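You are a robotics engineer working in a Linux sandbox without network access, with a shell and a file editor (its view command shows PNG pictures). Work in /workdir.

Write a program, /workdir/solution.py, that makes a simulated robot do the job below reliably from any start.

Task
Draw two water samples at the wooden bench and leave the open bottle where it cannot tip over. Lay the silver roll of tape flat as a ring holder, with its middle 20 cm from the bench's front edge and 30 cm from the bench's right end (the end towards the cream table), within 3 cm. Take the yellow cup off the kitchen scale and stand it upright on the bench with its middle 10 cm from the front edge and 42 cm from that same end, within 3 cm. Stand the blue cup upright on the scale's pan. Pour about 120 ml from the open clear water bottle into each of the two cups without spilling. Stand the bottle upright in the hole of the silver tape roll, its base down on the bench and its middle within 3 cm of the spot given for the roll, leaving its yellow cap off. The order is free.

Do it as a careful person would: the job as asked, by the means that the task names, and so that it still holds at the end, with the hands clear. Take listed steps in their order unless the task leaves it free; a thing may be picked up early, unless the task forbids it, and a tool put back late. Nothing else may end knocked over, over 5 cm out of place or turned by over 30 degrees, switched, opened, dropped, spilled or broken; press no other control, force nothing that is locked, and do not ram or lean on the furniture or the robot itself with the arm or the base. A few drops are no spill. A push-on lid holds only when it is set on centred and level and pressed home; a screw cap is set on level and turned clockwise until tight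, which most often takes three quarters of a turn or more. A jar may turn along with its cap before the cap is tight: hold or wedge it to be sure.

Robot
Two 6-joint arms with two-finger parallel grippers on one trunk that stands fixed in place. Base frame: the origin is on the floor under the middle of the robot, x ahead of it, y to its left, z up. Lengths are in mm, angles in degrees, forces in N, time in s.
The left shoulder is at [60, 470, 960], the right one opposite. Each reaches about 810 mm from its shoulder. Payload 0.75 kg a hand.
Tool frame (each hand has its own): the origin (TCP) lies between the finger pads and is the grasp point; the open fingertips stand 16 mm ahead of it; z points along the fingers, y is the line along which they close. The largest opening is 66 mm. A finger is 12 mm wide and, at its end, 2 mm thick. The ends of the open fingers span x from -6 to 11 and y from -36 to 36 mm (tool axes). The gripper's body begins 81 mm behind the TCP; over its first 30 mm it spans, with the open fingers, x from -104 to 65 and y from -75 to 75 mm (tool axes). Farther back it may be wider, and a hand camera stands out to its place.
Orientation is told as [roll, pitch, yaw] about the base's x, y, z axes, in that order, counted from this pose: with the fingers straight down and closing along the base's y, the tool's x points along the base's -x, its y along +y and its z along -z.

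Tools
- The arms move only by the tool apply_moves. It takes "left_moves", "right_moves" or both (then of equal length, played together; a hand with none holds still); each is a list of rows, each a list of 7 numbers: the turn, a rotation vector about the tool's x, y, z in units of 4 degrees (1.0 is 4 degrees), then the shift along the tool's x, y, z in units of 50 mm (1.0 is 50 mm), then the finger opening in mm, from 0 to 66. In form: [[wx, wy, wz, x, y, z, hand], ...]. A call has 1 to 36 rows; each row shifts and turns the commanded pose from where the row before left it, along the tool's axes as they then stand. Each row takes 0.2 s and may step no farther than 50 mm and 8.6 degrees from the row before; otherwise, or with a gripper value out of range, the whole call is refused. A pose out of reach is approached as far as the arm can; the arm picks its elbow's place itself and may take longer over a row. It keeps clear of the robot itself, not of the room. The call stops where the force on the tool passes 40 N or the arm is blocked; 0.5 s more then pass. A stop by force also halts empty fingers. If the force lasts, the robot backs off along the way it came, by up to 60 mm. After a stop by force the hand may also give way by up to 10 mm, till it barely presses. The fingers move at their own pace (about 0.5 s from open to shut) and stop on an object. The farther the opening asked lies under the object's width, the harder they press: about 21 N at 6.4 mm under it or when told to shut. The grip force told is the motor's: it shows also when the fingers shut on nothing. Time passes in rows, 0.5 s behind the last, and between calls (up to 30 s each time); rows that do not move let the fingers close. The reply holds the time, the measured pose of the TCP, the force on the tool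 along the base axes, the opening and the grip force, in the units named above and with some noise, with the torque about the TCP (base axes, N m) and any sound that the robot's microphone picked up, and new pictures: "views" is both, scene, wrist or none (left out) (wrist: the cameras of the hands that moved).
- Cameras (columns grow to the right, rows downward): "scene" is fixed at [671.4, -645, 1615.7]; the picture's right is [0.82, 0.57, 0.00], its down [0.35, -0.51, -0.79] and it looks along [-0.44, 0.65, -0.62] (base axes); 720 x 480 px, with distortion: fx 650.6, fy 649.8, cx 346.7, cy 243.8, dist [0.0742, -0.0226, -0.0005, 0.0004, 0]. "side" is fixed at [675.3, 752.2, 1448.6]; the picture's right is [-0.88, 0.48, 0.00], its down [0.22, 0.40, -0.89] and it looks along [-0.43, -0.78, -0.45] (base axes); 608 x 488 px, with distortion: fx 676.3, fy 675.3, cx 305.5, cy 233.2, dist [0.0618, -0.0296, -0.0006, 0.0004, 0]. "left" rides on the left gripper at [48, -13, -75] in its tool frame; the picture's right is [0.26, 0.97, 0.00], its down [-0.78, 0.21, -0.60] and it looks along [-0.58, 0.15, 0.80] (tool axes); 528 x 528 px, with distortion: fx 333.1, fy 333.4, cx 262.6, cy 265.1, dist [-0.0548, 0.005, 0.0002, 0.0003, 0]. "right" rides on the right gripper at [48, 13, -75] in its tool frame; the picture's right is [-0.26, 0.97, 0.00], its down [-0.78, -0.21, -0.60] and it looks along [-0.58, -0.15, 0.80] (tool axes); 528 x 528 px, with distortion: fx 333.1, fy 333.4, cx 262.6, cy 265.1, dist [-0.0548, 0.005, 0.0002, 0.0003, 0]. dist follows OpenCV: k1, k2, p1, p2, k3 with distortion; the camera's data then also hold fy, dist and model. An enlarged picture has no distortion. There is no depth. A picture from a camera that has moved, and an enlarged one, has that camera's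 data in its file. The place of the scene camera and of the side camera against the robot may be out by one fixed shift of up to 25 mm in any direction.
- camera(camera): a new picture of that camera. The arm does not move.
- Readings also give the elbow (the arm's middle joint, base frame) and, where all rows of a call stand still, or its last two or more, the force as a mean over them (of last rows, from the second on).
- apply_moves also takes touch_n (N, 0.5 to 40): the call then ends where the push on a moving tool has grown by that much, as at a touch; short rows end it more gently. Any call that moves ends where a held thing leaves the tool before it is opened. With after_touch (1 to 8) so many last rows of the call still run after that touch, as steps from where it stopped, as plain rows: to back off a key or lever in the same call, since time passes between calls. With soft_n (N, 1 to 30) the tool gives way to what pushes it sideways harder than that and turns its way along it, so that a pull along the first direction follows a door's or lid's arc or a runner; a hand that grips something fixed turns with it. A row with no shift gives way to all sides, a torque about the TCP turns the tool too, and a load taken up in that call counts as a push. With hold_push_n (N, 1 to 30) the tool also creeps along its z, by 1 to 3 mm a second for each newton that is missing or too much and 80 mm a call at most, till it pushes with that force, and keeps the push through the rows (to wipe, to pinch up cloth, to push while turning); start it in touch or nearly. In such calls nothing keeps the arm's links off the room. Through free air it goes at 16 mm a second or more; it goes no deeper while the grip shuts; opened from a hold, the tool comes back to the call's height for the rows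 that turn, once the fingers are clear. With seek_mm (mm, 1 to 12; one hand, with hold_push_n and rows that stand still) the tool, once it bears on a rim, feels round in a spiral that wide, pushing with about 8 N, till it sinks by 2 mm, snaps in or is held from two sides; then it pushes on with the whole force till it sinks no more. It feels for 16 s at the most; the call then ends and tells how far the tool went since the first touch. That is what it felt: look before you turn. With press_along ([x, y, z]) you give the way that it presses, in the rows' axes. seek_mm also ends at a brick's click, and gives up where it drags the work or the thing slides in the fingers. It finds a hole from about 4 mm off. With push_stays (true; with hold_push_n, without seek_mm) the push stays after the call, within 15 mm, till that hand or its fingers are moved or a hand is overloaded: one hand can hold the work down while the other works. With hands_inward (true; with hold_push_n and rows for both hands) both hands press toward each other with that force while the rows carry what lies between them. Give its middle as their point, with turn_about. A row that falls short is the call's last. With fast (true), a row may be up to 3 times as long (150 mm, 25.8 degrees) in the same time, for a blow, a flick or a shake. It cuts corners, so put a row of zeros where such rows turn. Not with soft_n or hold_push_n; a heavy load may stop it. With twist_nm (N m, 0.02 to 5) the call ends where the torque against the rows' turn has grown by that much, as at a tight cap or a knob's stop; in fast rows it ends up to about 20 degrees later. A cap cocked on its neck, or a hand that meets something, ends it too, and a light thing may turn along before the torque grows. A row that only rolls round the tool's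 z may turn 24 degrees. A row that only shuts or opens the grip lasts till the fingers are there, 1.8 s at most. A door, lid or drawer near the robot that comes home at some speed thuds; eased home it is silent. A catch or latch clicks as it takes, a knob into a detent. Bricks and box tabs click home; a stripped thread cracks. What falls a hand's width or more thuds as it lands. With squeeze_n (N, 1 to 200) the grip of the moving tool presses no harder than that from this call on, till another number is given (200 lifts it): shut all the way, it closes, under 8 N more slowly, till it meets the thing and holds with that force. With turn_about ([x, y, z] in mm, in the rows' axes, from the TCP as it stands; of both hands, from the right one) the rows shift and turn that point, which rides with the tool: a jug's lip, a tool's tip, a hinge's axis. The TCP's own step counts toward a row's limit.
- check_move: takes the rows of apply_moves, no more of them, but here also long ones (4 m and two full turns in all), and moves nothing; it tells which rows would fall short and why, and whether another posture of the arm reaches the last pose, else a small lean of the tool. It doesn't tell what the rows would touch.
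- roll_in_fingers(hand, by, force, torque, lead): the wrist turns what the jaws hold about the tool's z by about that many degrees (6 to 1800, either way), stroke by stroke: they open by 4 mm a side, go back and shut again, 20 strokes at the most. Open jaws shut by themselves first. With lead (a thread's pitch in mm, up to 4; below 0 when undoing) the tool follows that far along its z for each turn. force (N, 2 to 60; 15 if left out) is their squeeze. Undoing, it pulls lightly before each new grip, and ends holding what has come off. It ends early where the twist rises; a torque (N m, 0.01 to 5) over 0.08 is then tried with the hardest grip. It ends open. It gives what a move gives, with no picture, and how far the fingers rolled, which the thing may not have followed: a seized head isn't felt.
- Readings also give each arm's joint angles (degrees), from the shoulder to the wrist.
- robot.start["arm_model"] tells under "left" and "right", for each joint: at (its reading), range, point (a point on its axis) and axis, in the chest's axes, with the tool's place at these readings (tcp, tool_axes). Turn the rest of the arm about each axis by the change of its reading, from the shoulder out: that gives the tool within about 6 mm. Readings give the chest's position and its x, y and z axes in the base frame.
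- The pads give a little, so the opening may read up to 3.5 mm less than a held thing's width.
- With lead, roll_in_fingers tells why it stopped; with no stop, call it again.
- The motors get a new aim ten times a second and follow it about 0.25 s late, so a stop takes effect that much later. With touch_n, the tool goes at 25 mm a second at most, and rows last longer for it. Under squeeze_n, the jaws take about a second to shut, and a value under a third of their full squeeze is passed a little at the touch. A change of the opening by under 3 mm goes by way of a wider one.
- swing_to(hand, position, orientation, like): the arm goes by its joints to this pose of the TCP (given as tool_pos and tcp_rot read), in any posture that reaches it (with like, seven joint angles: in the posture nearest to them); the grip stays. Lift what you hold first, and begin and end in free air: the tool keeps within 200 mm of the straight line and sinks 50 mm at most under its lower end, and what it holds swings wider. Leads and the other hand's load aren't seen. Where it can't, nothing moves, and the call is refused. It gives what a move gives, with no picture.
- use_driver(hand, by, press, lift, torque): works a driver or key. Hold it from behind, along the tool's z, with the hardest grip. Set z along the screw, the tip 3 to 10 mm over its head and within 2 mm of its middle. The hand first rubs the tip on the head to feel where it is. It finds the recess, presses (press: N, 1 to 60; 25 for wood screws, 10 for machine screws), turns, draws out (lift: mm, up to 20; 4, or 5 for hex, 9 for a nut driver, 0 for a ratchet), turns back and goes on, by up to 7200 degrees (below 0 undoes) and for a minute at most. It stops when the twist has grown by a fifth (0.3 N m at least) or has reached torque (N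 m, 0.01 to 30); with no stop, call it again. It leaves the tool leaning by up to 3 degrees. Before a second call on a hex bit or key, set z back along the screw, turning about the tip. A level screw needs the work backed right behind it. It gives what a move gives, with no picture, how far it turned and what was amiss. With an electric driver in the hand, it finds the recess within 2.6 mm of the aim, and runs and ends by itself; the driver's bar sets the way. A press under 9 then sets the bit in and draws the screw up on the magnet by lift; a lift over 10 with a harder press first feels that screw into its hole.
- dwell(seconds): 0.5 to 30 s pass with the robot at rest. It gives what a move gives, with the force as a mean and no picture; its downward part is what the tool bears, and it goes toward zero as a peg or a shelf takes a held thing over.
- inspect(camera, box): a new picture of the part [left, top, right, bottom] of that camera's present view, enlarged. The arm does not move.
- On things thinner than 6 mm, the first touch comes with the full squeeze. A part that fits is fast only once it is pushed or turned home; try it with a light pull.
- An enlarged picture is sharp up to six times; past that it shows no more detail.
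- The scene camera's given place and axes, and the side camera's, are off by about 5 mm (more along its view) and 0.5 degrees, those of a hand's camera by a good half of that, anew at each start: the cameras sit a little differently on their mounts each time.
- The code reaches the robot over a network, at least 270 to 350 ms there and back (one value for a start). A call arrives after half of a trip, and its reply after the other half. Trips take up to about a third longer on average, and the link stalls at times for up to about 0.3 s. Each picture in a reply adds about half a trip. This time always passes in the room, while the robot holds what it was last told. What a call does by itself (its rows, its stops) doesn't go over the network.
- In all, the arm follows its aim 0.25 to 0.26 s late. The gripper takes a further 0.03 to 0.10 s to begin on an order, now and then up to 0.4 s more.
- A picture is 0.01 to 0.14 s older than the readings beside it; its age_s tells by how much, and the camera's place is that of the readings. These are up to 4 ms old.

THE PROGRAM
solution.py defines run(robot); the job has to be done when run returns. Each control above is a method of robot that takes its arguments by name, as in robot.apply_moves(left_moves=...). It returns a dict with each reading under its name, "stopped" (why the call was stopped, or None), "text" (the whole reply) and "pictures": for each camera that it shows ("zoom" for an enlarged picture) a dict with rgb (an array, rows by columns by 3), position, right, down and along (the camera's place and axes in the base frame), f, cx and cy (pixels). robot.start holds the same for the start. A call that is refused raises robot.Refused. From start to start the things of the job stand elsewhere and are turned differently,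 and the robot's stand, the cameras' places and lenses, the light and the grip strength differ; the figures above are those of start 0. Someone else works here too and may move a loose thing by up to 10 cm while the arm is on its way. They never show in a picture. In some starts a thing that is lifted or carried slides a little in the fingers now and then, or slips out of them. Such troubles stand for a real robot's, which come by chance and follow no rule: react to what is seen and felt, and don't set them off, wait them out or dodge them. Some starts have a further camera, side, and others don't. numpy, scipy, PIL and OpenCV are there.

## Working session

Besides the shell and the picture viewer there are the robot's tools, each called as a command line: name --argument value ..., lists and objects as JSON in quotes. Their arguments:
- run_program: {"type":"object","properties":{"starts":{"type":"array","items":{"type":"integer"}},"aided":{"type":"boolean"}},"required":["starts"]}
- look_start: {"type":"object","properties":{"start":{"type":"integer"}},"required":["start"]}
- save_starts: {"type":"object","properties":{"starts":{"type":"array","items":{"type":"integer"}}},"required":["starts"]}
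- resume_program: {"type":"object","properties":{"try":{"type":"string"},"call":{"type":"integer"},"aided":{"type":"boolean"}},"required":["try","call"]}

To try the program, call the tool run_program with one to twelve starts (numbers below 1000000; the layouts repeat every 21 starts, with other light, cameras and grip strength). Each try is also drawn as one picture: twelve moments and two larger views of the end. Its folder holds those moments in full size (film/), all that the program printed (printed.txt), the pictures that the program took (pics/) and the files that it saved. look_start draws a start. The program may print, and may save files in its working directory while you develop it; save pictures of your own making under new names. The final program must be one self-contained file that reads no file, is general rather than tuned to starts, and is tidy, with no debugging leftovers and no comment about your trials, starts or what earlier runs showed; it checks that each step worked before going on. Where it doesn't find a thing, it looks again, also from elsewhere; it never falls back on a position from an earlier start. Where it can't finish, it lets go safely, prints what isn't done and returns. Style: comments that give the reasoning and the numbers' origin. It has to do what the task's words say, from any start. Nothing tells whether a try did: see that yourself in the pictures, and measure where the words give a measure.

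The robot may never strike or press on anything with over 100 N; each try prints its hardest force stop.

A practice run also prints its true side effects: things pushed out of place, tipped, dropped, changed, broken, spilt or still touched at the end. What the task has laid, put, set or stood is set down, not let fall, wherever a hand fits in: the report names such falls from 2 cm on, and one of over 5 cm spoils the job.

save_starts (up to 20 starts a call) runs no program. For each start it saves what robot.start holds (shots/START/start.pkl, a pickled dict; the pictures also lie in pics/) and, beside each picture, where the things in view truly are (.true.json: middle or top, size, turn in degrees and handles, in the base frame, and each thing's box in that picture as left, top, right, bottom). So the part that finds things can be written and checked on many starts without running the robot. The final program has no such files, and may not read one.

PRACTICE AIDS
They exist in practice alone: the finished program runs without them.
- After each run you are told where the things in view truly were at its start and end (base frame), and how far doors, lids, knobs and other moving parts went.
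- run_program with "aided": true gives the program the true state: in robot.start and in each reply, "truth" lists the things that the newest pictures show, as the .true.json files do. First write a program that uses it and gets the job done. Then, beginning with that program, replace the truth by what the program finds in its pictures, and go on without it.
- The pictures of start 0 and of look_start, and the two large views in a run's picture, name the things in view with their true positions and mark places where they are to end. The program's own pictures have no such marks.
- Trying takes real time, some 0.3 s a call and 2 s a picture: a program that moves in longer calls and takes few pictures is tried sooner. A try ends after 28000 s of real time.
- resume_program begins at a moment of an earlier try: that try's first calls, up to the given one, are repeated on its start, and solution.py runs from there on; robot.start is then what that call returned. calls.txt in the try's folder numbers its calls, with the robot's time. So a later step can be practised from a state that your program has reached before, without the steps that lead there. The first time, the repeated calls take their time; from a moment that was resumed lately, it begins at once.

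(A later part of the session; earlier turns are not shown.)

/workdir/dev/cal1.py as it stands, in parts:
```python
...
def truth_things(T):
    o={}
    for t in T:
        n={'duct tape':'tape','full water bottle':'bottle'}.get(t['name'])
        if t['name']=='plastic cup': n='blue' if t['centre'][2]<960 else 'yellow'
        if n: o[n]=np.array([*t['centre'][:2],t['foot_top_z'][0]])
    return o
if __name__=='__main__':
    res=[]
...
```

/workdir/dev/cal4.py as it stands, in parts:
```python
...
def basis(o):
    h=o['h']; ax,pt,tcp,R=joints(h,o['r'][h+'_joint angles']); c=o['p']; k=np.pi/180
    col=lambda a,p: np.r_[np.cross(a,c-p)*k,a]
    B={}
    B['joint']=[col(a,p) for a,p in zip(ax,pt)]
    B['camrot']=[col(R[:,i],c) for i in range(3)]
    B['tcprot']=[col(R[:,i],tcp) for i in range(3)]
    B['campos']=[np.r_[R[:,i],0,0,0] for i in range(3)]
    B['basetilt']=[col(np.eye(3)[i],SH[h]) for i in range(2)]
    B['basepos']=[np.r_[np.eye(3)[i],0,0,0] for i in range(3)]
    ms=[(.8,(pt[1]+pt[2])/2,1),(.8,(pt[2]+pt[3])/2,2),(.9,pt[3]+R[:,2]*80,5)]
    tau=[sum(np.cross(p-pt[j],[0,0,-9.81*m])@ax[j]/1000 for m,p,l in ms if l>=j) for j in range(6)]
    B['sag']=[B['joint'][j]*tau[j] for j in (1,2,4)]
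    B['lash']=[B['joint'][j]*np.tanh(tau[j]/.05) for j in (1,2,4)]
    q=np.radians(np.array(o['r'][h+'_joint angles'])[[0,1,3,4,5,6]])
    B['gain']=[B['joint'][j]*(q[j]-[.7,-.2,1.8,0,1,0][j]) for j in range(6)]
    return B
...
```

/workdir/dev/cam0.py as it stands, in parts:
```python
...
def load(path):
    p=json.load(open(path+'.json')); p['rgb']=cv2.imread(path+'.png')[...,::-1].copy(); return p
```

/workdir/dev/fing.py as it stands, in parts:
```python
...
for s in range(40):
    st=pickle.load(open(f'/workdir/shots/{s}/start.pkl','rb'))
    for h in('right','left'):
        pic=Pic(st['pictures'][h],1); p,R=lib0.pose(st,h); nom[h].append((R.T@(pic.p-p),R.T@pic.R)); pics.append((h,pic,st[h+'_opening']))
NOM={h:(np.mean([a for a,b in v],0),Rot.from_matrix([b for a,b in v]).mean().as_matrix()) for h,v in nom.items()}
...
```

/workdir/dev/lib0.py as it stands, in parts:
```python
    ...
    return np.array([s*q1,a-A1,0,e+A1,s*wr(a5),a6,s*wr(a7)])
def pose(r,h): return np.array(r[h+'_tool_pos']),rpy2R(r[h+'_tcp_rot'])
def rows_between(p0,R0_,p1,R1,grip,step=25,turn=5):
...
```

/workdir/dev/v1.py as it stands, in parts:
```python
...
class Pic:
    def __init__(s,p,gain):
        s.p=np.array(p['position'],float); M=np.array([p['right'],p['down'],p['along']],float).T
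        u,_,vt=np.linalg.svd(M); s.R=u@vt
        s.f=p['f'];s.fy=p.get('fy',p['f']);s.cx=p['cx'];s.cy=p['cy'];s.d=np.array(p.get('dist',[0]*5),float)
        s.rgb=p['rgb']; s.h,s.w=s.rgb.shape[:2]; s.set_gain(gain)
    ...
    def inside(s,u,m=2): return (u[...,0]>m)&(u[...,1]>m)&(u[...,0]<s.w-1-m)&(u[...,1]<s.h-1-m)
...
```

View /workdir/dev/m.png

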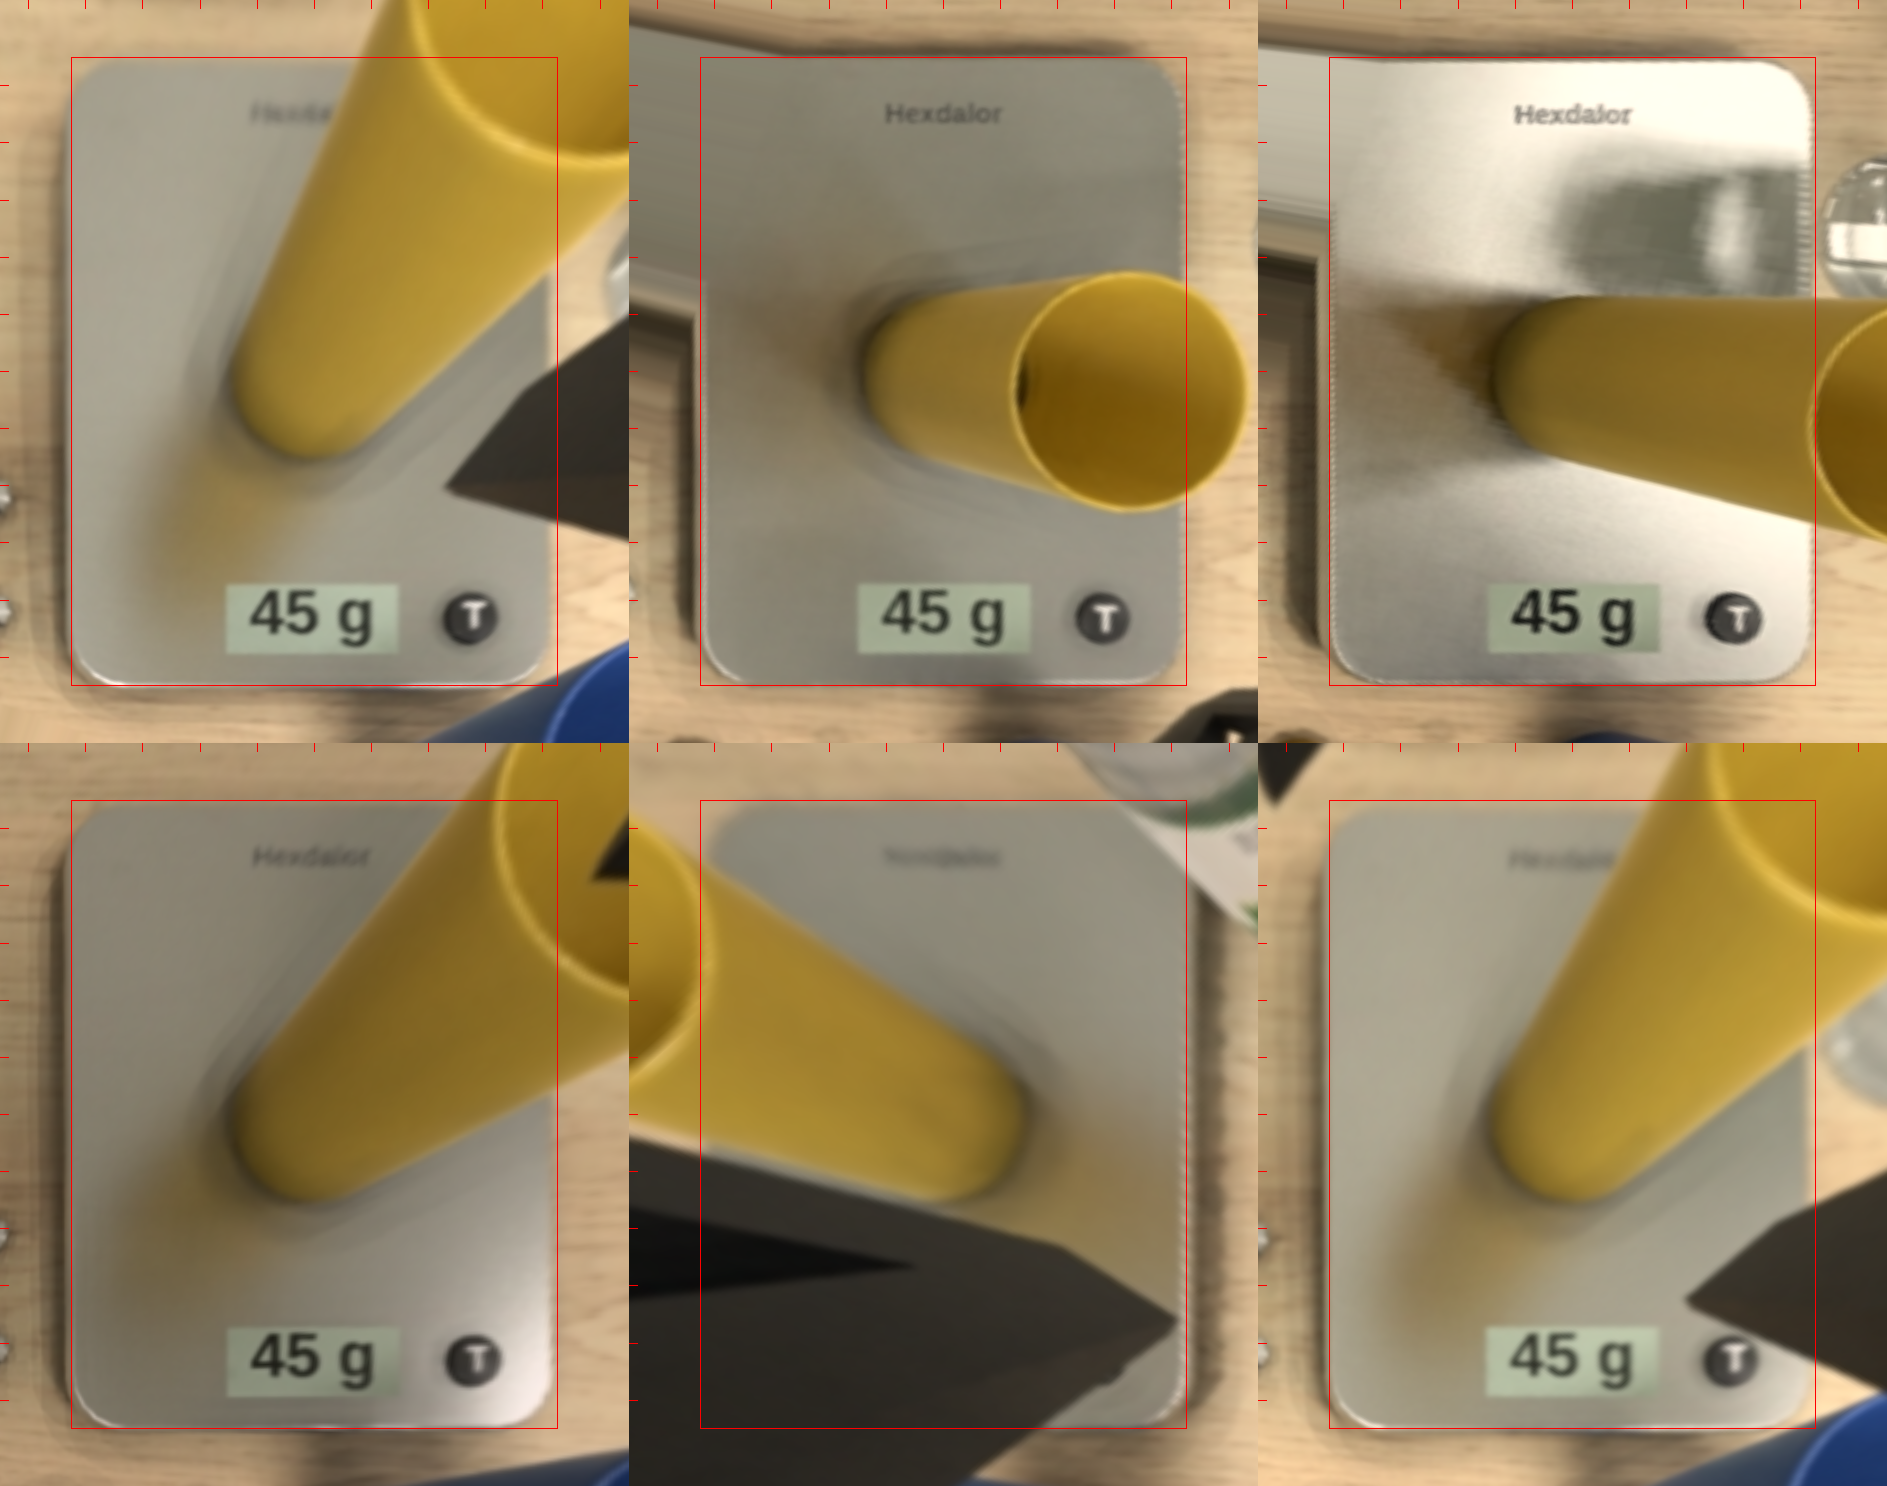

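```bash
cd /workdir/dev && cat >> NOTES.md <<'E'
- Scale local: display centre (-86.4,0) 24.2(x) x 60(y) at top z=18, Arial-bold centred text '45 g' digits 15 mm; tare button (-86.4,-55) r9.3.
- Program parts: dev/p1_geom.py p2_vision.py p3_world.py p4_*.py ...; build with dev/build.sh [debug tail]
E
cat > p1_geom.py <<'E'
"""Draw two water samples and stand the open bottle in the tape roll.

The right hand moves the tape roll and handles the bottle; the left hand moves the cups and
watches the pouring. Each cup is filled while it stands on the kitchen scale, so that the
display tells how much went in. All places come from outlines fitted to the pictures; the same
fit calibrates the cameras and the arms' joints as the work goes on.

Units: mm, degrees, grams, seconds. A pose is a pair (position, matrix of axes as columns).
"""
import itertools
import math

import cv2
import numpy as np
from scipy.spatial.transform import Rotation

# ---------------------------------------------------------------------------------------------
# The job, from the task's words. Spots are (from the front edge, from the right end).
# ---------------------------------------------------------------------------------------------
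TAPE_SPOT = (200.0, 300.0)
YELLOW_SPOT = (100.0, 420.0)
SAMPLE = 120.0

# ---------------------------------------------------------------------------------------------
# Sizes of the things, measured in pictures. Heights count from a thing's own foot.
# ---------------------------------------------------------------------------------------------
BENCH_Z = 900.0
CUP_FOOT_R, CUP_RIM_R, CUP_H = 28.4, 36.2, 99.5
CUP_TAPER = math.degrees(math.atan2(CUP_RIM_R - CUP_FOOT_R, CUP_H))
TAPE_R, TAPE_HOLE_R, TAPE_H = 57.4, 38.0, 48.3
TAPE_CORE_R = 40.7                      # where the silver meets the brown cardboard core
BOTTLE_R, BOTTLE_H = 32.3, 213.0
LABEL_FOOT, LABEL_TOP = 62.9, 111.6     # the label's green band and its thin green line
RING_R, RING_H = 14.0, 199.0            # the yellow ring that the cap left on the neck
LIP_R = 11.0
SCALE_HALF, SCALE_H = (110.0, 85.0), 18.0
PAN_MIDDLE = (18.0, 0.0)                # these three in the scale's axes, from its middle
DISPLAY_MIDDLE, DISPLAY_HALF = (-86.4, 0.0), (12.1, 30.0)
TARE_MIDDLE, TARE_R = (-86.4, -55.0), 9.3

# What each thing fills, as stacked cylinders (radius, bottom, top).
SOLIDS = {
    "tape": [(TAPE_R, 0, TAPE_H)],
    "yellow": [(32.5, 0, 50), (CUP_RIM_R, 50, CUP_H)],
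    "blue": [(32.5, 0, 50), (CUP_RIM_R, 50, CUP_H)],
    "bottle": [(BOTTLE_R, 0, 152), (27, 152, 168), (22, 168, 182), (17, 182, BOTTLE_H)],
}
LOOSE = tuple(SOLIDS)

# ---------------------------------------------------------------------------------------------
# Geometry
# ---------------------------------------------------------------------------------------------
UP = np.array([0.0, 0.0, 1.0])
FINGERS_DOWN = np.diag([-1.0, 1.0, -1.0])   # the tool's axes at roll = pitch = yaw = 0


class Trouble(Exception):
    """A step did not work, and trying it again did not help."""


def norm(v):
    return np.linalg.norm(v, axis=-1)


def unit(v):
    return v / np.maximum(norm(v), 1e-9)[..., None]


def ramp(x, low, high):
    """0 at low, 1 at high, linear between."""
    return np.clip((x - low) / (high - low), 0, 1)


def wrap(angle):
    return (angle + 180) % 360 - 180


def turn(vector):
    """The rotation matrix of a rotation vector in degrees."""
    return cv2.Rodrigues(np.radians(np.asarray(vector, float)))[0]


def turn_between(before, after):
    """The rotation vector, in base axes, that takes one set of axes to another."""
    return Rotation.from_matrix(after @ before.T).as_rotvec(degrees=True)


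def about_y(angle):
    c, s = math.cos(math.radians(angle)), math.sin(math.radians(angle))
    return np.array([[c, 0, s], [0, 1, 0], [-s, 0, c]])


def about_z(angle):
    c, s = math.cos(math.radians(angle)), math.sin(math.radians(angle))
    return np.array([[c, -s, 0], [s, c, 0], [0, 0, 1]])


def heading(v):
    return math.degrees(math.atan2(v[1], v[0]))


def level(angle):
    """The horizontal unit vector of a heading."""
    return about_z(angle)[:, 0]


def lean(axes):
    """How far a thing's axis is from upright."""
    return math.degrees(math.acos(np.clip(axes[2, 2], -1, 1)))


def aim(yaw, down, roll=0.0):
    """Tool axes with the fingers pointing along yaw, so many degrees below the horizon."""
    return about_z(yaw) @ about_y(90 + down) @ about_z(roll)


def compose(a, b):
    return a[0] + a[1] @ b[0], a[1] @ b[1]


def invert(a):
    return -a[1].T @ a[0], a[1].T


def nudge(pose, twist):
    """A pose shifted by twist[:3] and turned about its own origin by twist[3:]."""
    return pose[0] + twist[:3], turn(twist[3:]) @ pose[1]


def shifted(pose, by):
    return pose[0] + by, pose[1]


def between(a, b, share):
    return a[0] + (b[0] - a[0]) * share, turn(turn_between(a[1], b[1]) * share) @ a[1]


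class Linkage:
    """One arm's kinematics: waist, shoulder, elbow and a three-joint wrist."""

    JOINTS = [0, 1, 3, 4, 5, 6]     # the readings list seven angles; the third never moves

    def __init__(self, start, hand):
        model = start["arm_model"][hand]
        point, at = np.array(model["point"]), np.array(model["at"])
        upper = point[3] - point[1]
        self.shoulder = point[1] + np.array(start["chest position"])
        self.upper, self.fore = norm(upper), norm(point[5] - point[3])
        self.hand = norm(np.array(model["tcp"]) - point[5])
        self.crank = math.degrees(math.atan2(upper[0], upper[2])) - at[1]
        mirror = math.copysign(1, model["axis"][0][2])
        self.sign = np.array([mirror, 1, 1, mirror, 1, mirror])
        self.limits = np.array(model["range"])[self.JOINTS]

    def forward(self, joints):
        """The tool's pose, and a point and the axis of each joint."""
        q = joints * self.sign
        waist = about_z(q[0])
        elbow = self.shoulder + waist @ about_y(q[1] + self.crank)[:, 2] * self.upper
        fore = waist @ about_y(q[1] + q[2]) @ about_z(q[3])
        wrist = elbow + fore[:, 2] * self.fore
        tool = fore @ about_y(q[4]) @ about_z(q[5])
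        points = np.array([self.shoulder, self.shoulder, elbow, wrist, wrist, wrist])
        axes = np.array([UP, waist[:, 1], waist[:, 1], fore[:, 2], fore[:, 1], tool[:, 2]])
        return (wrist + tool[:, 2] * self.hand, tool), points, axes * self.sign[:, None]

    def inverse(self, pose):
        """Joint angles for a pose, elbow up and forearm rolled least; None if out of reach."""
        wrist = pose[0] - pose[1][:, 2] * self.hand - self.shoulder
        a, b, c = self.upper, self.fore, norm(wrist)
        if not 0.3 * a < c < a + b:
            return None
        waist = heading(wrist)
        rise = math.degrees(math.atan2(math.hypot(wrist[0], wrist[1]), wrist[2])
                            - math.acos((a * a + c * c - b * b) / (2 * a * c)))
        bend = 180 - math.degrees(math.acos((a * a + b * b - c * c) / (2 * a * b)))
        rest = (about_z(waist) @ about_y(rise + bend)).T @ pose[1]
        roll = heading(rest[:, 2])
        if abs(roll) > 90:
            roll = wrap(roll + 180)
        rest = about_z(-roll) @ rest
        pitch = math.degrees(math.atan2(rest[0, 2], rest[2, 2]))
        spin = math.degrees(math.atan2(rest[1, 0], rest[1, 1]))
        return self.sign * [waist, rise - self.crank, bend + self.crank, roll, pitch, spin]


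E
cat > p2_vision.py <<'E'
# ---------------------------------------------------------------------------------------------
# Pictures and outlines
# ---------------------------------------------------------------------------------------------
# Every camera's colours are scaled so that the bench's wood comes out as this; the colour
# limits in likeness() lie between the wood's colour and each thing's after that scaling.
WOOD = np.array([205.0, 175.0, 135.0])

# Edges of one open finger in the tool's axes (the other is its mirror image), fitted to the
# hand cameras' pictures: across the tip, along the inner face and along the outer ridge.
FINGER_EDGES = np.array([[(5.4, 33.0, 16.8), (1.9, 32.9, 16.7)],
                         [(-3.4, 33.5, 10.4), (-21.4, 38.4, -40.2)],
                         [(9.4, 37.0, 12.6), (16.3, 50.8, -21.2)]])


def likeness(colour, rgb):
    """How much pixels look like a named colour, from 0 to 1."""
    r, g, b = rgb[..., 0], rgb[..., 1], rgb[..., 2]

    def over(p, q):
        return (p - q) / (p + q + 12)   # the 12 keeps the grain of dark pixels from counting

    light = (r + g + b) / 3
    if colour == "blue":
        return ramp(over(b, r), 0.12, 0.30)
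    if colour == "yellow":
        return ramp(over(np.minimum(r, g), b), 0.27, 0.47) * ramp(over(r, g), -0.02, 0.03)
    if colour == "ring":                # thin, so its yellow is blurred with what lies behind
        return ramp(over(np.minimum(r, g), b), 0.10, 0.55) * ramp(over(r, g), -0.02, 0.03)
    if colour == "green":
        return ramp(over(g, r), -0.02, 0.20) * ramp(over(g, b), 0.0, 0.08)
    if colour == "display":
        return ramp(over(g, r), 0.0, 0.035) * ramp(over(g, b), 0.02, 0.05) * ramp(light, 70, 100)
    if colour == "silver":
        return ramp(over(r, b), 0.15, 0.09) * ramp(over(r, b), -0.2, -0.1) * ramp(light, 55, 85)
    if colour == "wood":
        return ramp(over(r, b), 0.11, 0.16) * ramp(over(r, g), 0.02, 0.05) * ramp(light, 65, 100)
    return ramp(np.maximum(r, b), 125, 75) * ramp(abs(over(r, b)), 0.3, 0.2)    # black


class Picture:
    """A picture with its lens and colour balance; the camera's pose is the World's business."""

    def __init__(self, camera, data, balance):
        self.camera = camera
        self.focal = np.array([data["f"], data.get("fy", data["f"])])
        self.centre = np.array([data["cx"], data["cy"]])
        self.dist = np.array(data.get("dist", np.zeros(5)), float)
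        self.size = np.array(data["rgb"].shape[1::-1])
        self.rgb = cv2.GaussianBlur(data["rgb"] * np.float32(balance), (0, 0), 0.7)
        self.maps = {}

    def project(self, eye, points):
        local = (points - eye[0]) @ eye[1]
        flat = np.clip(local[..., :2] / np.maximum(local[..., 2:], 1), -3, 3)
        x, y = flat[..., 0], flat[..., 1]
        k1, k2, p1, p2, k3 = self.dist
        r2 = np.minimum(x * x + y * y, 2)   # the lens model folds back far outside the picture
        bulge = 1 + r2 * (k1 + r2 * (k2 + r2 * k3))
        return self.centre + self.focal * np.stack(
            [x * bulge + 2 * p1 * x * y + p2 * (r2 + 2 * x * x),
             y * bulge + p1 * (r2 + 2 * y * y) + 2 * p2 * x * y], -1)

    def contains(self, pixels, margin=4):
        return ((pixels > margin) & (pixels < self.size - 1 - margin)).all(-1)

    def sample(self, pixels, image=None):
        image = self.rgb if image is None else image
        grid = np.ascontiguousarray(pixels, np.float32).reshape(-1, pixels.shape[-2], 2)
        values = cv2.remap(image, grid, None, cv2.INTER_LINEAR, borderMode=cv2.BORDER_REPLICATE)
        return values.reshape(pixels.shape[:-1] + image.shape[2:])

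    def agreement(self, mark, pixels, normals, reach):
        """How well a mark fits at these pixels when it may be up to reach pixels off (0 to 1)."""
        key = mark.colour, round(reach)
        if key not in self.maps:
            self.maps[key] = cv2.GaussianBlur(likeness(mark.colour, self.rgb), (0, 0), key[1] / 2)

        def value(steps):
            return self.sample(pixels + steps * reach * normals, self.maps[key])

        if mark.is_line:
            fit = np.clip(4 * (value(0) - np.maximum(value(1.7), value(-1.7))), -0.3, 1)
        else:
            fit = value(-1) - value(1)
        return fit * self.contains(pixels)

    def trace(self, mark, pixels, normals, reach):
        """Seek a mark along its normals: how far out it lies, and where it was found at all."""
        steps = np.arange(-reach - 5, reach + 5.1, 0.5)
        rows = np.arange(len(pixels))[:, None]
        line = pixels[:, None] + normals[:, None] * steps[:, None]
        across = (normals[:, ::-1] * [1, -1])[:, None]
        profile = sum(self.sample(line + k * across) for k in (-1, 0, 1)) / 3
        peak = norm(np.roll(profile, -1, 1) - np.roll(profile, 1, 1))
        if mark.colour is None:         # any change of colour, but not the black robot's edge
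            black = likeness("black", profile)
            response = (ramp(peak, 0, 10) + peak / 500) * (
                np.maximum(np.roll(black, 5, 1), np.roll(black, -5, 1)) < 0.7)
        else:
            like = likeness(mark.colour, profile)
            if mark.is_line:
                peak = like
                response = 2.5 * (like - np.maximum(np.roll(like, 9, 1), np.roll(like, -9, 1)))
            else:
                response = sum(np.roll(like, k, 1) - np.roll(like, -k, 1) for k in (1, 3, 5)) / 3
        nearness = np.where(abs(steps) <= reach, 1 - 0.4 * (steps / reach) ** 2, 0)
        best = ((response + 0.01) * nearness).argmax(1)[:, None].clip(10, len(steps) - 11)
        found = response[rows, best][:, 0] > 0.4
        # The colour tells which edge it is; the steepest change tells exactly where it lies.
        window = np.arange(-4, 5)
        best += window[(peak[rows, best + window] * (1 - window ** 2 / 50)).argmax(1)][:, None]
        weight = peak[rows, best + window]
        weight = np.maximum(weight - 0.6 * weight.max(1, keepdims=True), 0) + 1e-9
        offsets = (weight * steps[best + window]).sum(1) / weight.sum(1)
        return offsets, found & self.contains(pixels + normals * offsets[:, None])


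class Mark:
    """Points on a stretch of outline, each with a point further along and one on the inside.

    An edge has the colour on its inside only; a line is a thin stripe of the colour.
    slack is how far, in mm, the real outline may be from this simple shape.
    """

    def __init__(self, colour, points, onward, inside, is_line=False, slack=0.3):
        self.colour, self.is_line, self.slack = colour, is_line, slack
        self.points, self.onward, self.inside = points, onward, inside

    def seen_from(self, picture, eye):
        """The points' pixels and their outward normals."""
        pixels = picture.project(eye, self.points)
        normals = unit(picture.project(eye, self.onward) - pixels)[..., ::-1] * [1, -1]
        outward = ((pixels - picture.project(eye, self.inside)) * normals).sum(-1)
        return pixels, normals * np.where(outward < 0, -1, 1)[..., None]


def round_outline(name, pose, eye):
    """The marks of a cup, the roll or the bottle; pose[0] may hold many places at once."""
    foot, axis = pose[0][..., None, :], pose[1][:, 2]
    height = (eye - foot) @ axis
    away = eye - foot - height[..., None] * axis
    toward = unit(away)
    aside = np.cross(axis, toward)
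    spread = np.linspace(-0.92, 0.92, 16)

    def at(angle, r, h):
        """A point of the thing; angle is in radians from the side that faces the camera."""
        angle, r, h = (np.asarray(v, float)[..., None] for v in (angle, r, h))
        return foot + r * (np.cos(angle) * toward + np.sin(angle) * aside) + h * axis

    def arc(colour, angle, r, h, inside, **more):
        return Mark(colour, at(angle, r, h), at(angle + 0.02, r, h), inside, **more)

    def flanks(colour, r0, h0, r1, h1):
        slope = (r1 - r0) / (h1 - h0)
        graze = np.arccos(np.clip((r0 + slope * (height - h0)) / (norm(away) + 1e-6), -1, 1))
        angle = graze * np.repeat([-1, 1], 8)
        h = np.tile(np.linspace(h0 + 3, h1 - 5, 8), 2)
        r = r0 + slope * (h - h0)
        return graze, Mark(colour, at(angle, r, h), at(angle, r + slope, h + 1), at(0, 0, h))

    if name == "bottle":
        graze, sides = flanks(None, BOTTLE_R, LABEL_FOOT, BOTTLE_R, LABEL_TOP)
        near = 0.9 * graze * spread
        return [sides,
                arc("green", near, BOTTLE_R, LABEL_FOOT, at(near, BOTTLE_R, LABEL_TOP)),
                arc("green", near, BOTTLE_R, LABEL_TOP, foot, is_line=True),
                arc("ring", 1.6 * spread, RING_R, RING_H, foot, is_line=True, slack=0.6)]
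    colour, r0, h0, r1, h1 = (("silver", TAPE_R, 0, TAPE_R, TAPE_H) if name == "tape" else
                              (name, CUP_FOOT_R, 1.4, CUP_RIM_R, CUP_H))
    graze, sides = flanks(colour, r0, h0, r1, h1)
    near, far = graze * spread, np.pi + (np.pi - graze) * spread
    middle = at(0, 0, h1 / 2)
    marks = [sides, arc(colour, np.where(height > h0, near, far), r0, h0, middle, slack=0.7),
             arc(colour, np.where(height > h1, far, near), r1, h1, middle)]
    if name == "tape":
        circle = np.linspace(0, 2 * np.pi, 24, endpoint=False)
        marks.append(arc(colour, circle, TAPE_CORE_R, TAPE_H, at(circle, TAPE_R, TAPE_H)))
    return marks


def straight_mark(colour, pose, edges, count, inward, slack=0.3):
    """A mark along straight edges given in a pose's axes; inward leads to each edge's inside."""
    edges = np.asarray(edges, float)
    along = (edges[:, 1] - edges[:, 0])[:, None]
    points = edges[:, :1] + along * np.linspace(0, 1, count)[:, None]
    return Mark(colour, *(pose[0][..., None, :] + p.reshape(-1, 3) @ pose[1].T for p in (
        points, points + 0.3 * unit(along), points + np.asarray(inward)[:, None])), slack=slack)


def scale_outline(pose):
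    def frame(colour, middle, half, corner, count, slack):
        (x, y), (a, b) = middle, half
        edges = [[(x + s * a, y + t * (b - corner), SCALE_H) for t in (-1, 1)] for s in (-1, 1)]
        edges += [[(x + t * (a - corner), y + s * b, SCALE_H) for t in (-1, 1)] for s in (-1, 1)]
        inward = [(3, 0, 0), (-3, 0, 0), (0, 3, 0), (0, -3, 0)]
        return straight_mark(colour, pose, edges, count, inward, slack)

    spokes = np.array([level(a) for a in range(0, 360, 30)])
    rim = np.r_[TARE_MIDDLE, SCALE_H + 1.5] + TARE_R * spokes
    button = straight_mark("black", pose, np.stack([rim, rim + np.cross(UP, spokes)], 1), 1,
                           -3 * spokes, 0.8)
    return [frame("silver", (0, 0), SCALE_HALF, 22, 6, 3.0), button,
            frame("display", DISPLAY_MIDDLE, DISPLAY_HALF, 4, 6, 0.3)]


def bench_outline(pose, eye):
    """The front edge and the right end, from their corner on.

    From beside the bench its wooden side hides where the top ends, so an edge counts only
    for a camera that is above the top.
    """
    local = (eye - pose[0]) @ pose[1]
    edges = [([(0, 20, 0), (0, 760, 0)], (5, 0, 0)), ([(20, 0, 0), (420, 0, 0)], (0, 5, 0))]
    return [straight_mark("wood", pose, [edge], 30, [inward], 2.5)
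            for (edge, inward), within in zip(edges, local) if within > 5]


def finger_outline(pose, opening):
    edges = FINGER_EDGES + [0, (opening - 66) / 2, 0]
    inward = np.array([(0, 0, -3), (3, 1, 0), (-3, 0, 0)])
    return [straight_mark("black", pose, edges * flip, 9, inward * flip, 0.1)
            for flip in ([1, 1, 1], [1, -1, 1])]


def behind(eye, points, pose, solid):
    """Which points a thing hides from an eye."""
    start, ray = (eye - pose[0]) @ pose[1], (points - eye) @ pose[1] + 1e-9
    a, b = (ray[..., :2] ** 2).sum(-1), ray[..., :2] @ start[:2]
    hidden = np.zeros(points.shape[:-1], bool)
    for radius, bottom, top in solid:
        square = b * b - a * (start[:2] @ start[:2] - (radius + 1.5) ** 2)
        root = np.sqrt(np.maximum(square, 0))
        ends = (bottom - start[2]) / ray[..., 2], (top - start[2]) / ray[..., 2]
        enter = np.maximum(np.maximum((-b - root) / a, np.minimum(*ends)), 0)
        leave = np.minimum(np.minimum((-b + root) / a, np.maximum(*ends)), 1)
        hidden |= (square > 0) & (enter < leave)
    return hidden


E
cat > p3_world.py <<'E'
# ---------------------------------------------------------------------------------------------
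# What is where: one Kalman filter over the arms' errors, the cameras' errors and the things
# ---------------------------------------------------------------------------------------------
HANDS = ("left", "right")
JOINT_PLAY = 0.15       # degrees that constant joint offsets leave unexplained
STANDING = np.array([1, 1, 0, 0, 0, 0.0])   # a round thing on a level support has two freedoms
IN_FINGERS = np.array([3, 3, 3, 2.5, 2.5, 2.5])


def camera_pose(data):
    u, _, v = np.linalg.svd(np.array([data["right"], data["down"], data["along"]], float).T)
    return np.array(data["position"], float), u @ v


def read_pose(reply, hand):
    axes = Rotation.from_euler("xyz", reply[hand + "_tcp_rot"], degrees=True).as_matrix()
    return np.array(reply[hand + "_tool_pos"], float), axes @ FINGERS_DOWN


class World:
    """The filter's state is a set of named blocks of six numbers, each a small correction."""

    def __init__(self, start):
        self.state, self.cov, self.slot = np.zeros(0), np.zeros((0, 0)), {}
        self.linkage = {hand: Linkage(start, hand) for hand in HANDS}
        self.joints, self.read, self.opening = {}, {}, {}
        self.anchor = {}    # the pose that each block of a camera or a thing corrects
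        self.holder = {}    # the hand that a thing is in; its anchor is then in that hand's axes
        self.load = {hand: 0.0 for hand in HANDS}
        self.balance = {}
        for camera, data in start["pictures"].items():
            if camera in HANDS:
                self.anchor[camera] = compose(invert(read_pose(start, camera)), camera_pose(data))
                self.reset(camera, [2.5] * 3 + [0.25] * 3)
                self.reset((camera, "offsets"), [1.5, 2, 2, 3, 2.5, 3])
                self.reset((camera, "play"), [JOINT_PLAY] * 6)
                self.reset((camera, "give"), [0, 0.3, 0.3, 0.7, 0.7, 0.7])  # degrees per N m
                self.reset((camera, "base"), [1.5] * 3 + [0.15] * 3)
            else:
                self.anchor[camera] = camera_pose(data)
                self.reset(camera, [13] * 3 + [0.4] * 3)
        self.note(start)

    def reset(self, key, spread):
        """Start a block anew, at zero and with this uncertainty."""
        if key not in self.slot:
            self.slot[key] = np.arange(len(self.state), len(self.state) + 6)
            self.state, self.cov = np.pad(self.state, (0, 6)), np.pad(self.cov, (0, 6))
        self.state[self.slot[key]] = 0
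        self.cov[self.slot[key]] = self.cov[:, self.slot[key]] = 0
        self.loosen(key, spread)

    def loosen(self, key, spread):
        self.cov[self.slot[key], self.slot[key]] += np.square(spread)

    def block(self, key):
        return self.state[self.slot[key]]

    def note(self, reply):
        """Take over a reply's readings. The joints' play is forgotten as the arm moves on."""
        for hand in HANDS:
            joints = np.array(reply[hand + "_joint angles"])[Linkage.JOINTS]
            kept = math.exp(-norm(joints - self.joints.get(hand, joints)) / 40)
            play = self.slot[hand, "play"]
            self.state[play] *= kept
            self.cov[play] *= kept
            self.cov[:, play] *= kept
            self.loosen((hand, "play"), JOINT_PLAY * math.sqrt(1 - kept * kept))
            self.joints[hand], self.read[hand] = joints, read_pose(reply, hand)
            self.opening[hand] = reply[hand + "_opening"]

    # ----- poses -----------------------------------------------------------------------------

    def joint_errors(self, hand, joints):
        """True minus read angles: offsets, play, and the give under the held weight."""
        (place, _), points, axes = self.linkage[hand].forward(joints)
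        weight = -9.81e-6 * self.load[hand] * UP    # times a lever in mm this gives N m
        torque = (np.cross(place - points, weight) * axes).sum(1)
        return (self.block((hand, "offsets")) + self.block((hand, "play"))
                + self.block((hand, "give")) * torque)

    def base_error(self, hand):
        shoulder = self.linkage[hand].shoulder, np.eye(3)
        return compose(nudge(shoulder, self.block((hand, "base"))), invert(shoulder))

    def tool(self, hand):
        """Where the tool truly is."""
        forward, joints = self.linkage[hand].forward, self.joints[hand]
        true = forward(joints + self.joint_errors(hand, joints))[0]
        finer = compose(invert(forward(joints)[0]), self.read[hand])  # angles read only to 0.1
        return compose(self.base_error(hand), compose(true, finer))

    def joints_for(self, hand, pose):
        """The joint readings at which the tool truly has this pose; None if out of reach."""
        joints = self.linkage[hand].inverse(compose(invert(self.base_error(hand)), pose))
        return None if joints is None else joints - self.joint_errors(hand, joints)

    def knows(self, name):
        return name in self.anchor

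    def carrier(self, name):
        return name if name in HANDS else self.holder.get(name)

    def local(self, name):
        return nudge(self.anchor[name], self.block(name))

    def pose(self, name):
        """The pose of a camera or a thing; a thing's origin is the middle of its foot."""
        hand = self.carrier(name)
        return compose(self.tool(hand), self.local(name)) if hand else self.local(name)

    def put(self, name, pose, spread):
        self.holder.pop(name, None)
        self.anchor[name] = pose
        self.reset(name, spread)

    def stand(self, name, place, spread):
        """Note a round thing as standing upright at a place, on the bench or on the scale."""
        self.put(name, (self.on_support(place), np.eye(3)), STANDING * spread)

    def take(self, name, hand):
        self.put(name, compose(invert(self.tool(hand)), self.pose(name)), IN_FINGERS)
        self.holder[name] = hand

    def on_support(self, places):
        """These places with the height of what lies under them."""
        places = np.array(places, float)
        height = np.full(places.shape[:-1], BENCH_Z)
        if self.knows("scale"):
            middle, axes = self.pose("scale")
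            local = (places[..., :2] - middle[:2]) @ axes[:2, :2]
            height += SCALE_H * (abs(local) < SCALE_HALF).all(-1)
        return np.concatenate([places[..., :2], height[..., None]], -1)

    def spot(self, name, local):
        """A place given in the bench's or the scale's own axes."""
        return self.on_support(compose(self.pose(name), (np.r_[local, 0], np.eye(3)))[0])

    def sensitivity(self, pose_of, name):
        """How a pose shifts and turns with each number of the state (6 rows)."""
        hand = self.carrier(name)
        keys = [name] + [(hand, part) for part in ("offsets", "play", "give", "base") if hand]
        before, rows = pose_of(name), np.zeros((6, len(self.state)))
        for i in np.concatenate([self.slot[key] for key in keys]):
            if self.cov[i, i] > 0:
                self.state[i] += 0.01
                after = pose_of(name)
                self.state[i] -= 0.01
                skew = after[1] @ before[1].T
                spin = np.degrees([skew[2, 1], skew[0, 2], skew[1, 0]])
                rows[:, i] = np.r_[after[0] - before[0], spin] / 0.01
        return rows

    # ----- pictures --------------------------------------------------------------------------

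    def picture(self, camera, data):
        """A balanced picture; a camera's balance comes from its first good view of the wood."""
        if camera not in self.balance:
            raw = Picture(camera, data, np.ones(3))
            x, y = np.meshgrid(np.arange(250, 800, 8), np.arange(-500, 500, 8))
            pixels = raw.project(self.pose(camera), np.stack([x, y, 0 * x + BENCH_Z], -1))
            rgb = raw.sample(pixels)[raw.contains(pixels)]
            rgb = rgb[(rgb[:, 0] > 80) & (abs(rgb[:, 0] / (rgb[:, 2] + 1) - 1.52) < 0.35)]
            if len(rgb) < 300:
                return raw
            self.balance[camera] = WOOD / np.median(rgb, 0)
        return Picture(camera, data, self.balance[camera])

    @staticmethod
    def outline(name, pose, eye):
        if name == "scale":
            return scale_outline(pose)
        return bench_outline(pose, eye) if name == "bench" else round_outline(name, pose, eye)

    def unhidden(self, name, eye, points, poses):
        """Which points of a thing have no other thing in front of them."""
        free = np.ones(points.shape[:-1], bool)
        for other, pose in poses.items():
            if other != name and other in SOLIDS:
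                free &= ~behind(eye, points, pose, SOLIDS[other])
        return free

    def poses(self):
        return {name: self.pose(name) for name in LOOSE + ("scale", "bench") if self.knows(name)}

    def aim_camera(self, picture):
        """Search the turns of a camera that is still far off for the one that fits the things."""
        eye, poses = self.pose(picture.camera), self.poses()
        rows = self.sensitivity(self.pose, picture.camera)
        cov = rows @ self.cov @ rows.T
        distance = min([norm(poses[name][0] - eye[0]) for name in LOOSE if name in poses] or [500])
        doubt = math.sqrt(np.trace(cov[3:, 3:]) / 3
                          + np.trace(cov[:3, :3]) / 3 * math.degrees(1 / distance) ** 2)
        focal = picture.focal[0]
        if math.radians(doubt) * focal < 4:
            return None
        span = math.radians(min(3 * doubt, 10)) * focal
        shifts = np.array(list(itertools.product(np.arange(-span, span, 3), repeat=2)))[:, None]
        best = 8, None      # fewer fitting points than this is chance
        for roll in np.linspace(-2, 2, 7) * math.sqrt(np.trace(cov[3:, 3:]) / 3):
            rolled, score = (eye[0], eye[1] @ about_z(roll)), np.zeros(len(shifts))
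            for name in set(LOOSE) & set(poses) - set(self.holder):
                for mark in self.outline(name, poses[name], eye[0]):
                    if mark.colour:
                        pixels, normals = mark.seen_from(picture, rolled)
                        score += picture.agreement(mark, pixels + shifts, normals, 4).sum(1)
            if score.max() > best[0]:
                du, dv = np.degrees(shifts[score.argmax(), 0] / focal)
                best = score.max(), rolled[1] @ turn([dv, -du, 0])
        return None if best[1] is None else (rows[3:], turn_between(eye[1], best[1]))

    def measure(self, picture, names, reach):
        """Trace the outlines in a picture: per name the offsets, their sensitivity and noise."""
        eye, poses = self.pose(picture.camera), self.poses()
        eye_rows = self.sensitivity(self.pose, picture.camera)
        for name in names:
            if name == "fingers":
                if picture.camera not in HANDS or picture.camera in self.holder.values():
                    continue
                pose = self.tool(picture.camera)
                rows = self.sensitivity(self.tool, picture.camera)
                marks = finger_outline(pose, self.opening[picture.camera])
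            else:
                pose, rows = poses[name], self.sensitivity(self.pose, name)
                marks = self.outline(name, pose, eye[0])
            for mark in marks:
                pixels, normals = mark.seen_from(picture, eye)
                shown = picture.contains(pixels)
                if name != "fingers":
                    shown &= self.unhidden(name, eye[0], mark.points, poses)
                if not shown.any():
                    continue
                points, pixels, normals = mark.points[shown], pixels[shown], normals[shown]
                offsets, found = picture.trace(mark, pixels, normals, reach)
                covered = likeness("black", picture.sample((pixels - 2 * normals)[None]))[0] > 0.5
                pull = np.stack([((picture.project(eye, points + 0.1 * e) - pixels) * normals)
                                 .sum(1) / 0.1 for e in np.eye(3)], 1)
                slope = (np.c_[pull, np.radians(np.cross(points - pose[0], pull))] @ rows
                         - np.c_[pull, np.radians(np.cross(points - eye[0], pull))] @ eye_rows)
                # Neighbouring points err alike, so each counts for less than its own scatter.
                noise = 1.5 * np.hypot(0.4, mark.slack * norm(pull))
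                yield name, offsets[found], slope[found], noise[found], (found | ~covered).sum()

    def solve(self, pictures, names, reaches):
        """The best state for these pictures, its covariance, and per name (fitting, expected).

        The filter itself is left as it was.
        """
        prior = self.state.copy()
        for rows, wanted in filter(None, map(self.aim_camera, pictures)):
            self.state += self.cov @ rows.T @ np.linalg.solve(
                rows @ self.cov @ rows.T + 0.01 * np.eye(3), wanted)
        cov, tally = self.cov, {}
        for reach in reaches:
            parts = [part for picture in pictures for part in self.measure(picture, names, reach)]
            if not parts:
                break
            offsets, slope, noise = (np.concatenate([p[i] for p in parts]) for i in (1, 2, 3))
            wanted, left = offsets + slope @ (self.state - prior), offsets
            for _ in range(3):      # reweighting: points far from the rest are other edges
                weight = 1 / (noise ** 2 * (1 + (left / np.maximum(noise, reach / 4)) ** 2))
                info = slope.T @ (slope * weight[:, None])
                cov = self.cov @ np.linalg.inv(np.eye(len(prior)) + info @ self.cov)
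                step = cov @ slope.T @ (weight * wanted)
                left = wanted - slope @ step
            self.state = prior + step
            tally = {name: np.zeros(2) for name in names}
            for name, offsets, _, noise, expected in parts:
                tally[name] += (abs(offsets) < 2 * noise).sum(), expected
        best, self.state = self.state, prior
        return best, (cov + cov.T) / 2, tally

    def fit(self, pictures, names=None, reaches=(12, 8, 5, 3, 3)):
        """Update the filter from pictures. Returns the names seen and those missed in place."""
        names = list(names or self.poses())
        missed = []
        while names:
            state, cov, tally = self.solve(pictures, names, reaches)
            share = {name: fitting / expected for name, (fitting, expected) in tally.items()
                     if expected >= 12}
            worst = min(share, key=share.get, default=None)
            if worst is None or share[worst] > 0.4:
                self.state, self.cov = state, cov
                return [name for name in share if tally[name][0] >= 16], missed
            names.remove(worst)     # it is not where it was, and must not drag the rest along
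            missed.append(worst)
        return [], missed

    def rate(self, name, pictures, places, axes, step):
        """For many places on a grid, the share of a thing's outline that the pictures show."""
        poses, scores = self.poses(), []
        for picture in pictures:
            eye = self.pose(picture.camera)
            reach = max(2.5, 0.7 * step * picture.focal[0] / norm(places.mean(0) - eye[0]))
            fits = []
            for mark in self.outline(name, (places, axes), eye[0]):
                if mark.colour:
                    fit = picture.agreement(mark, *mark.seen_from(picture, eye), reach)
                    fits.append(fit * self.unhidden(name, eye[0], mark.points, poses))
            scores.append(np.concatenate(fits, -1).mean(-1) if fits else np.zeros(len(places)))
        return (np.max(scores, 0) + np.mean(scores, 0)) / 2

    def search(self, name, pictures, middle, span, step, yaws=(0,), height=None):
        """The best pose within span of a middle, and its rating."""
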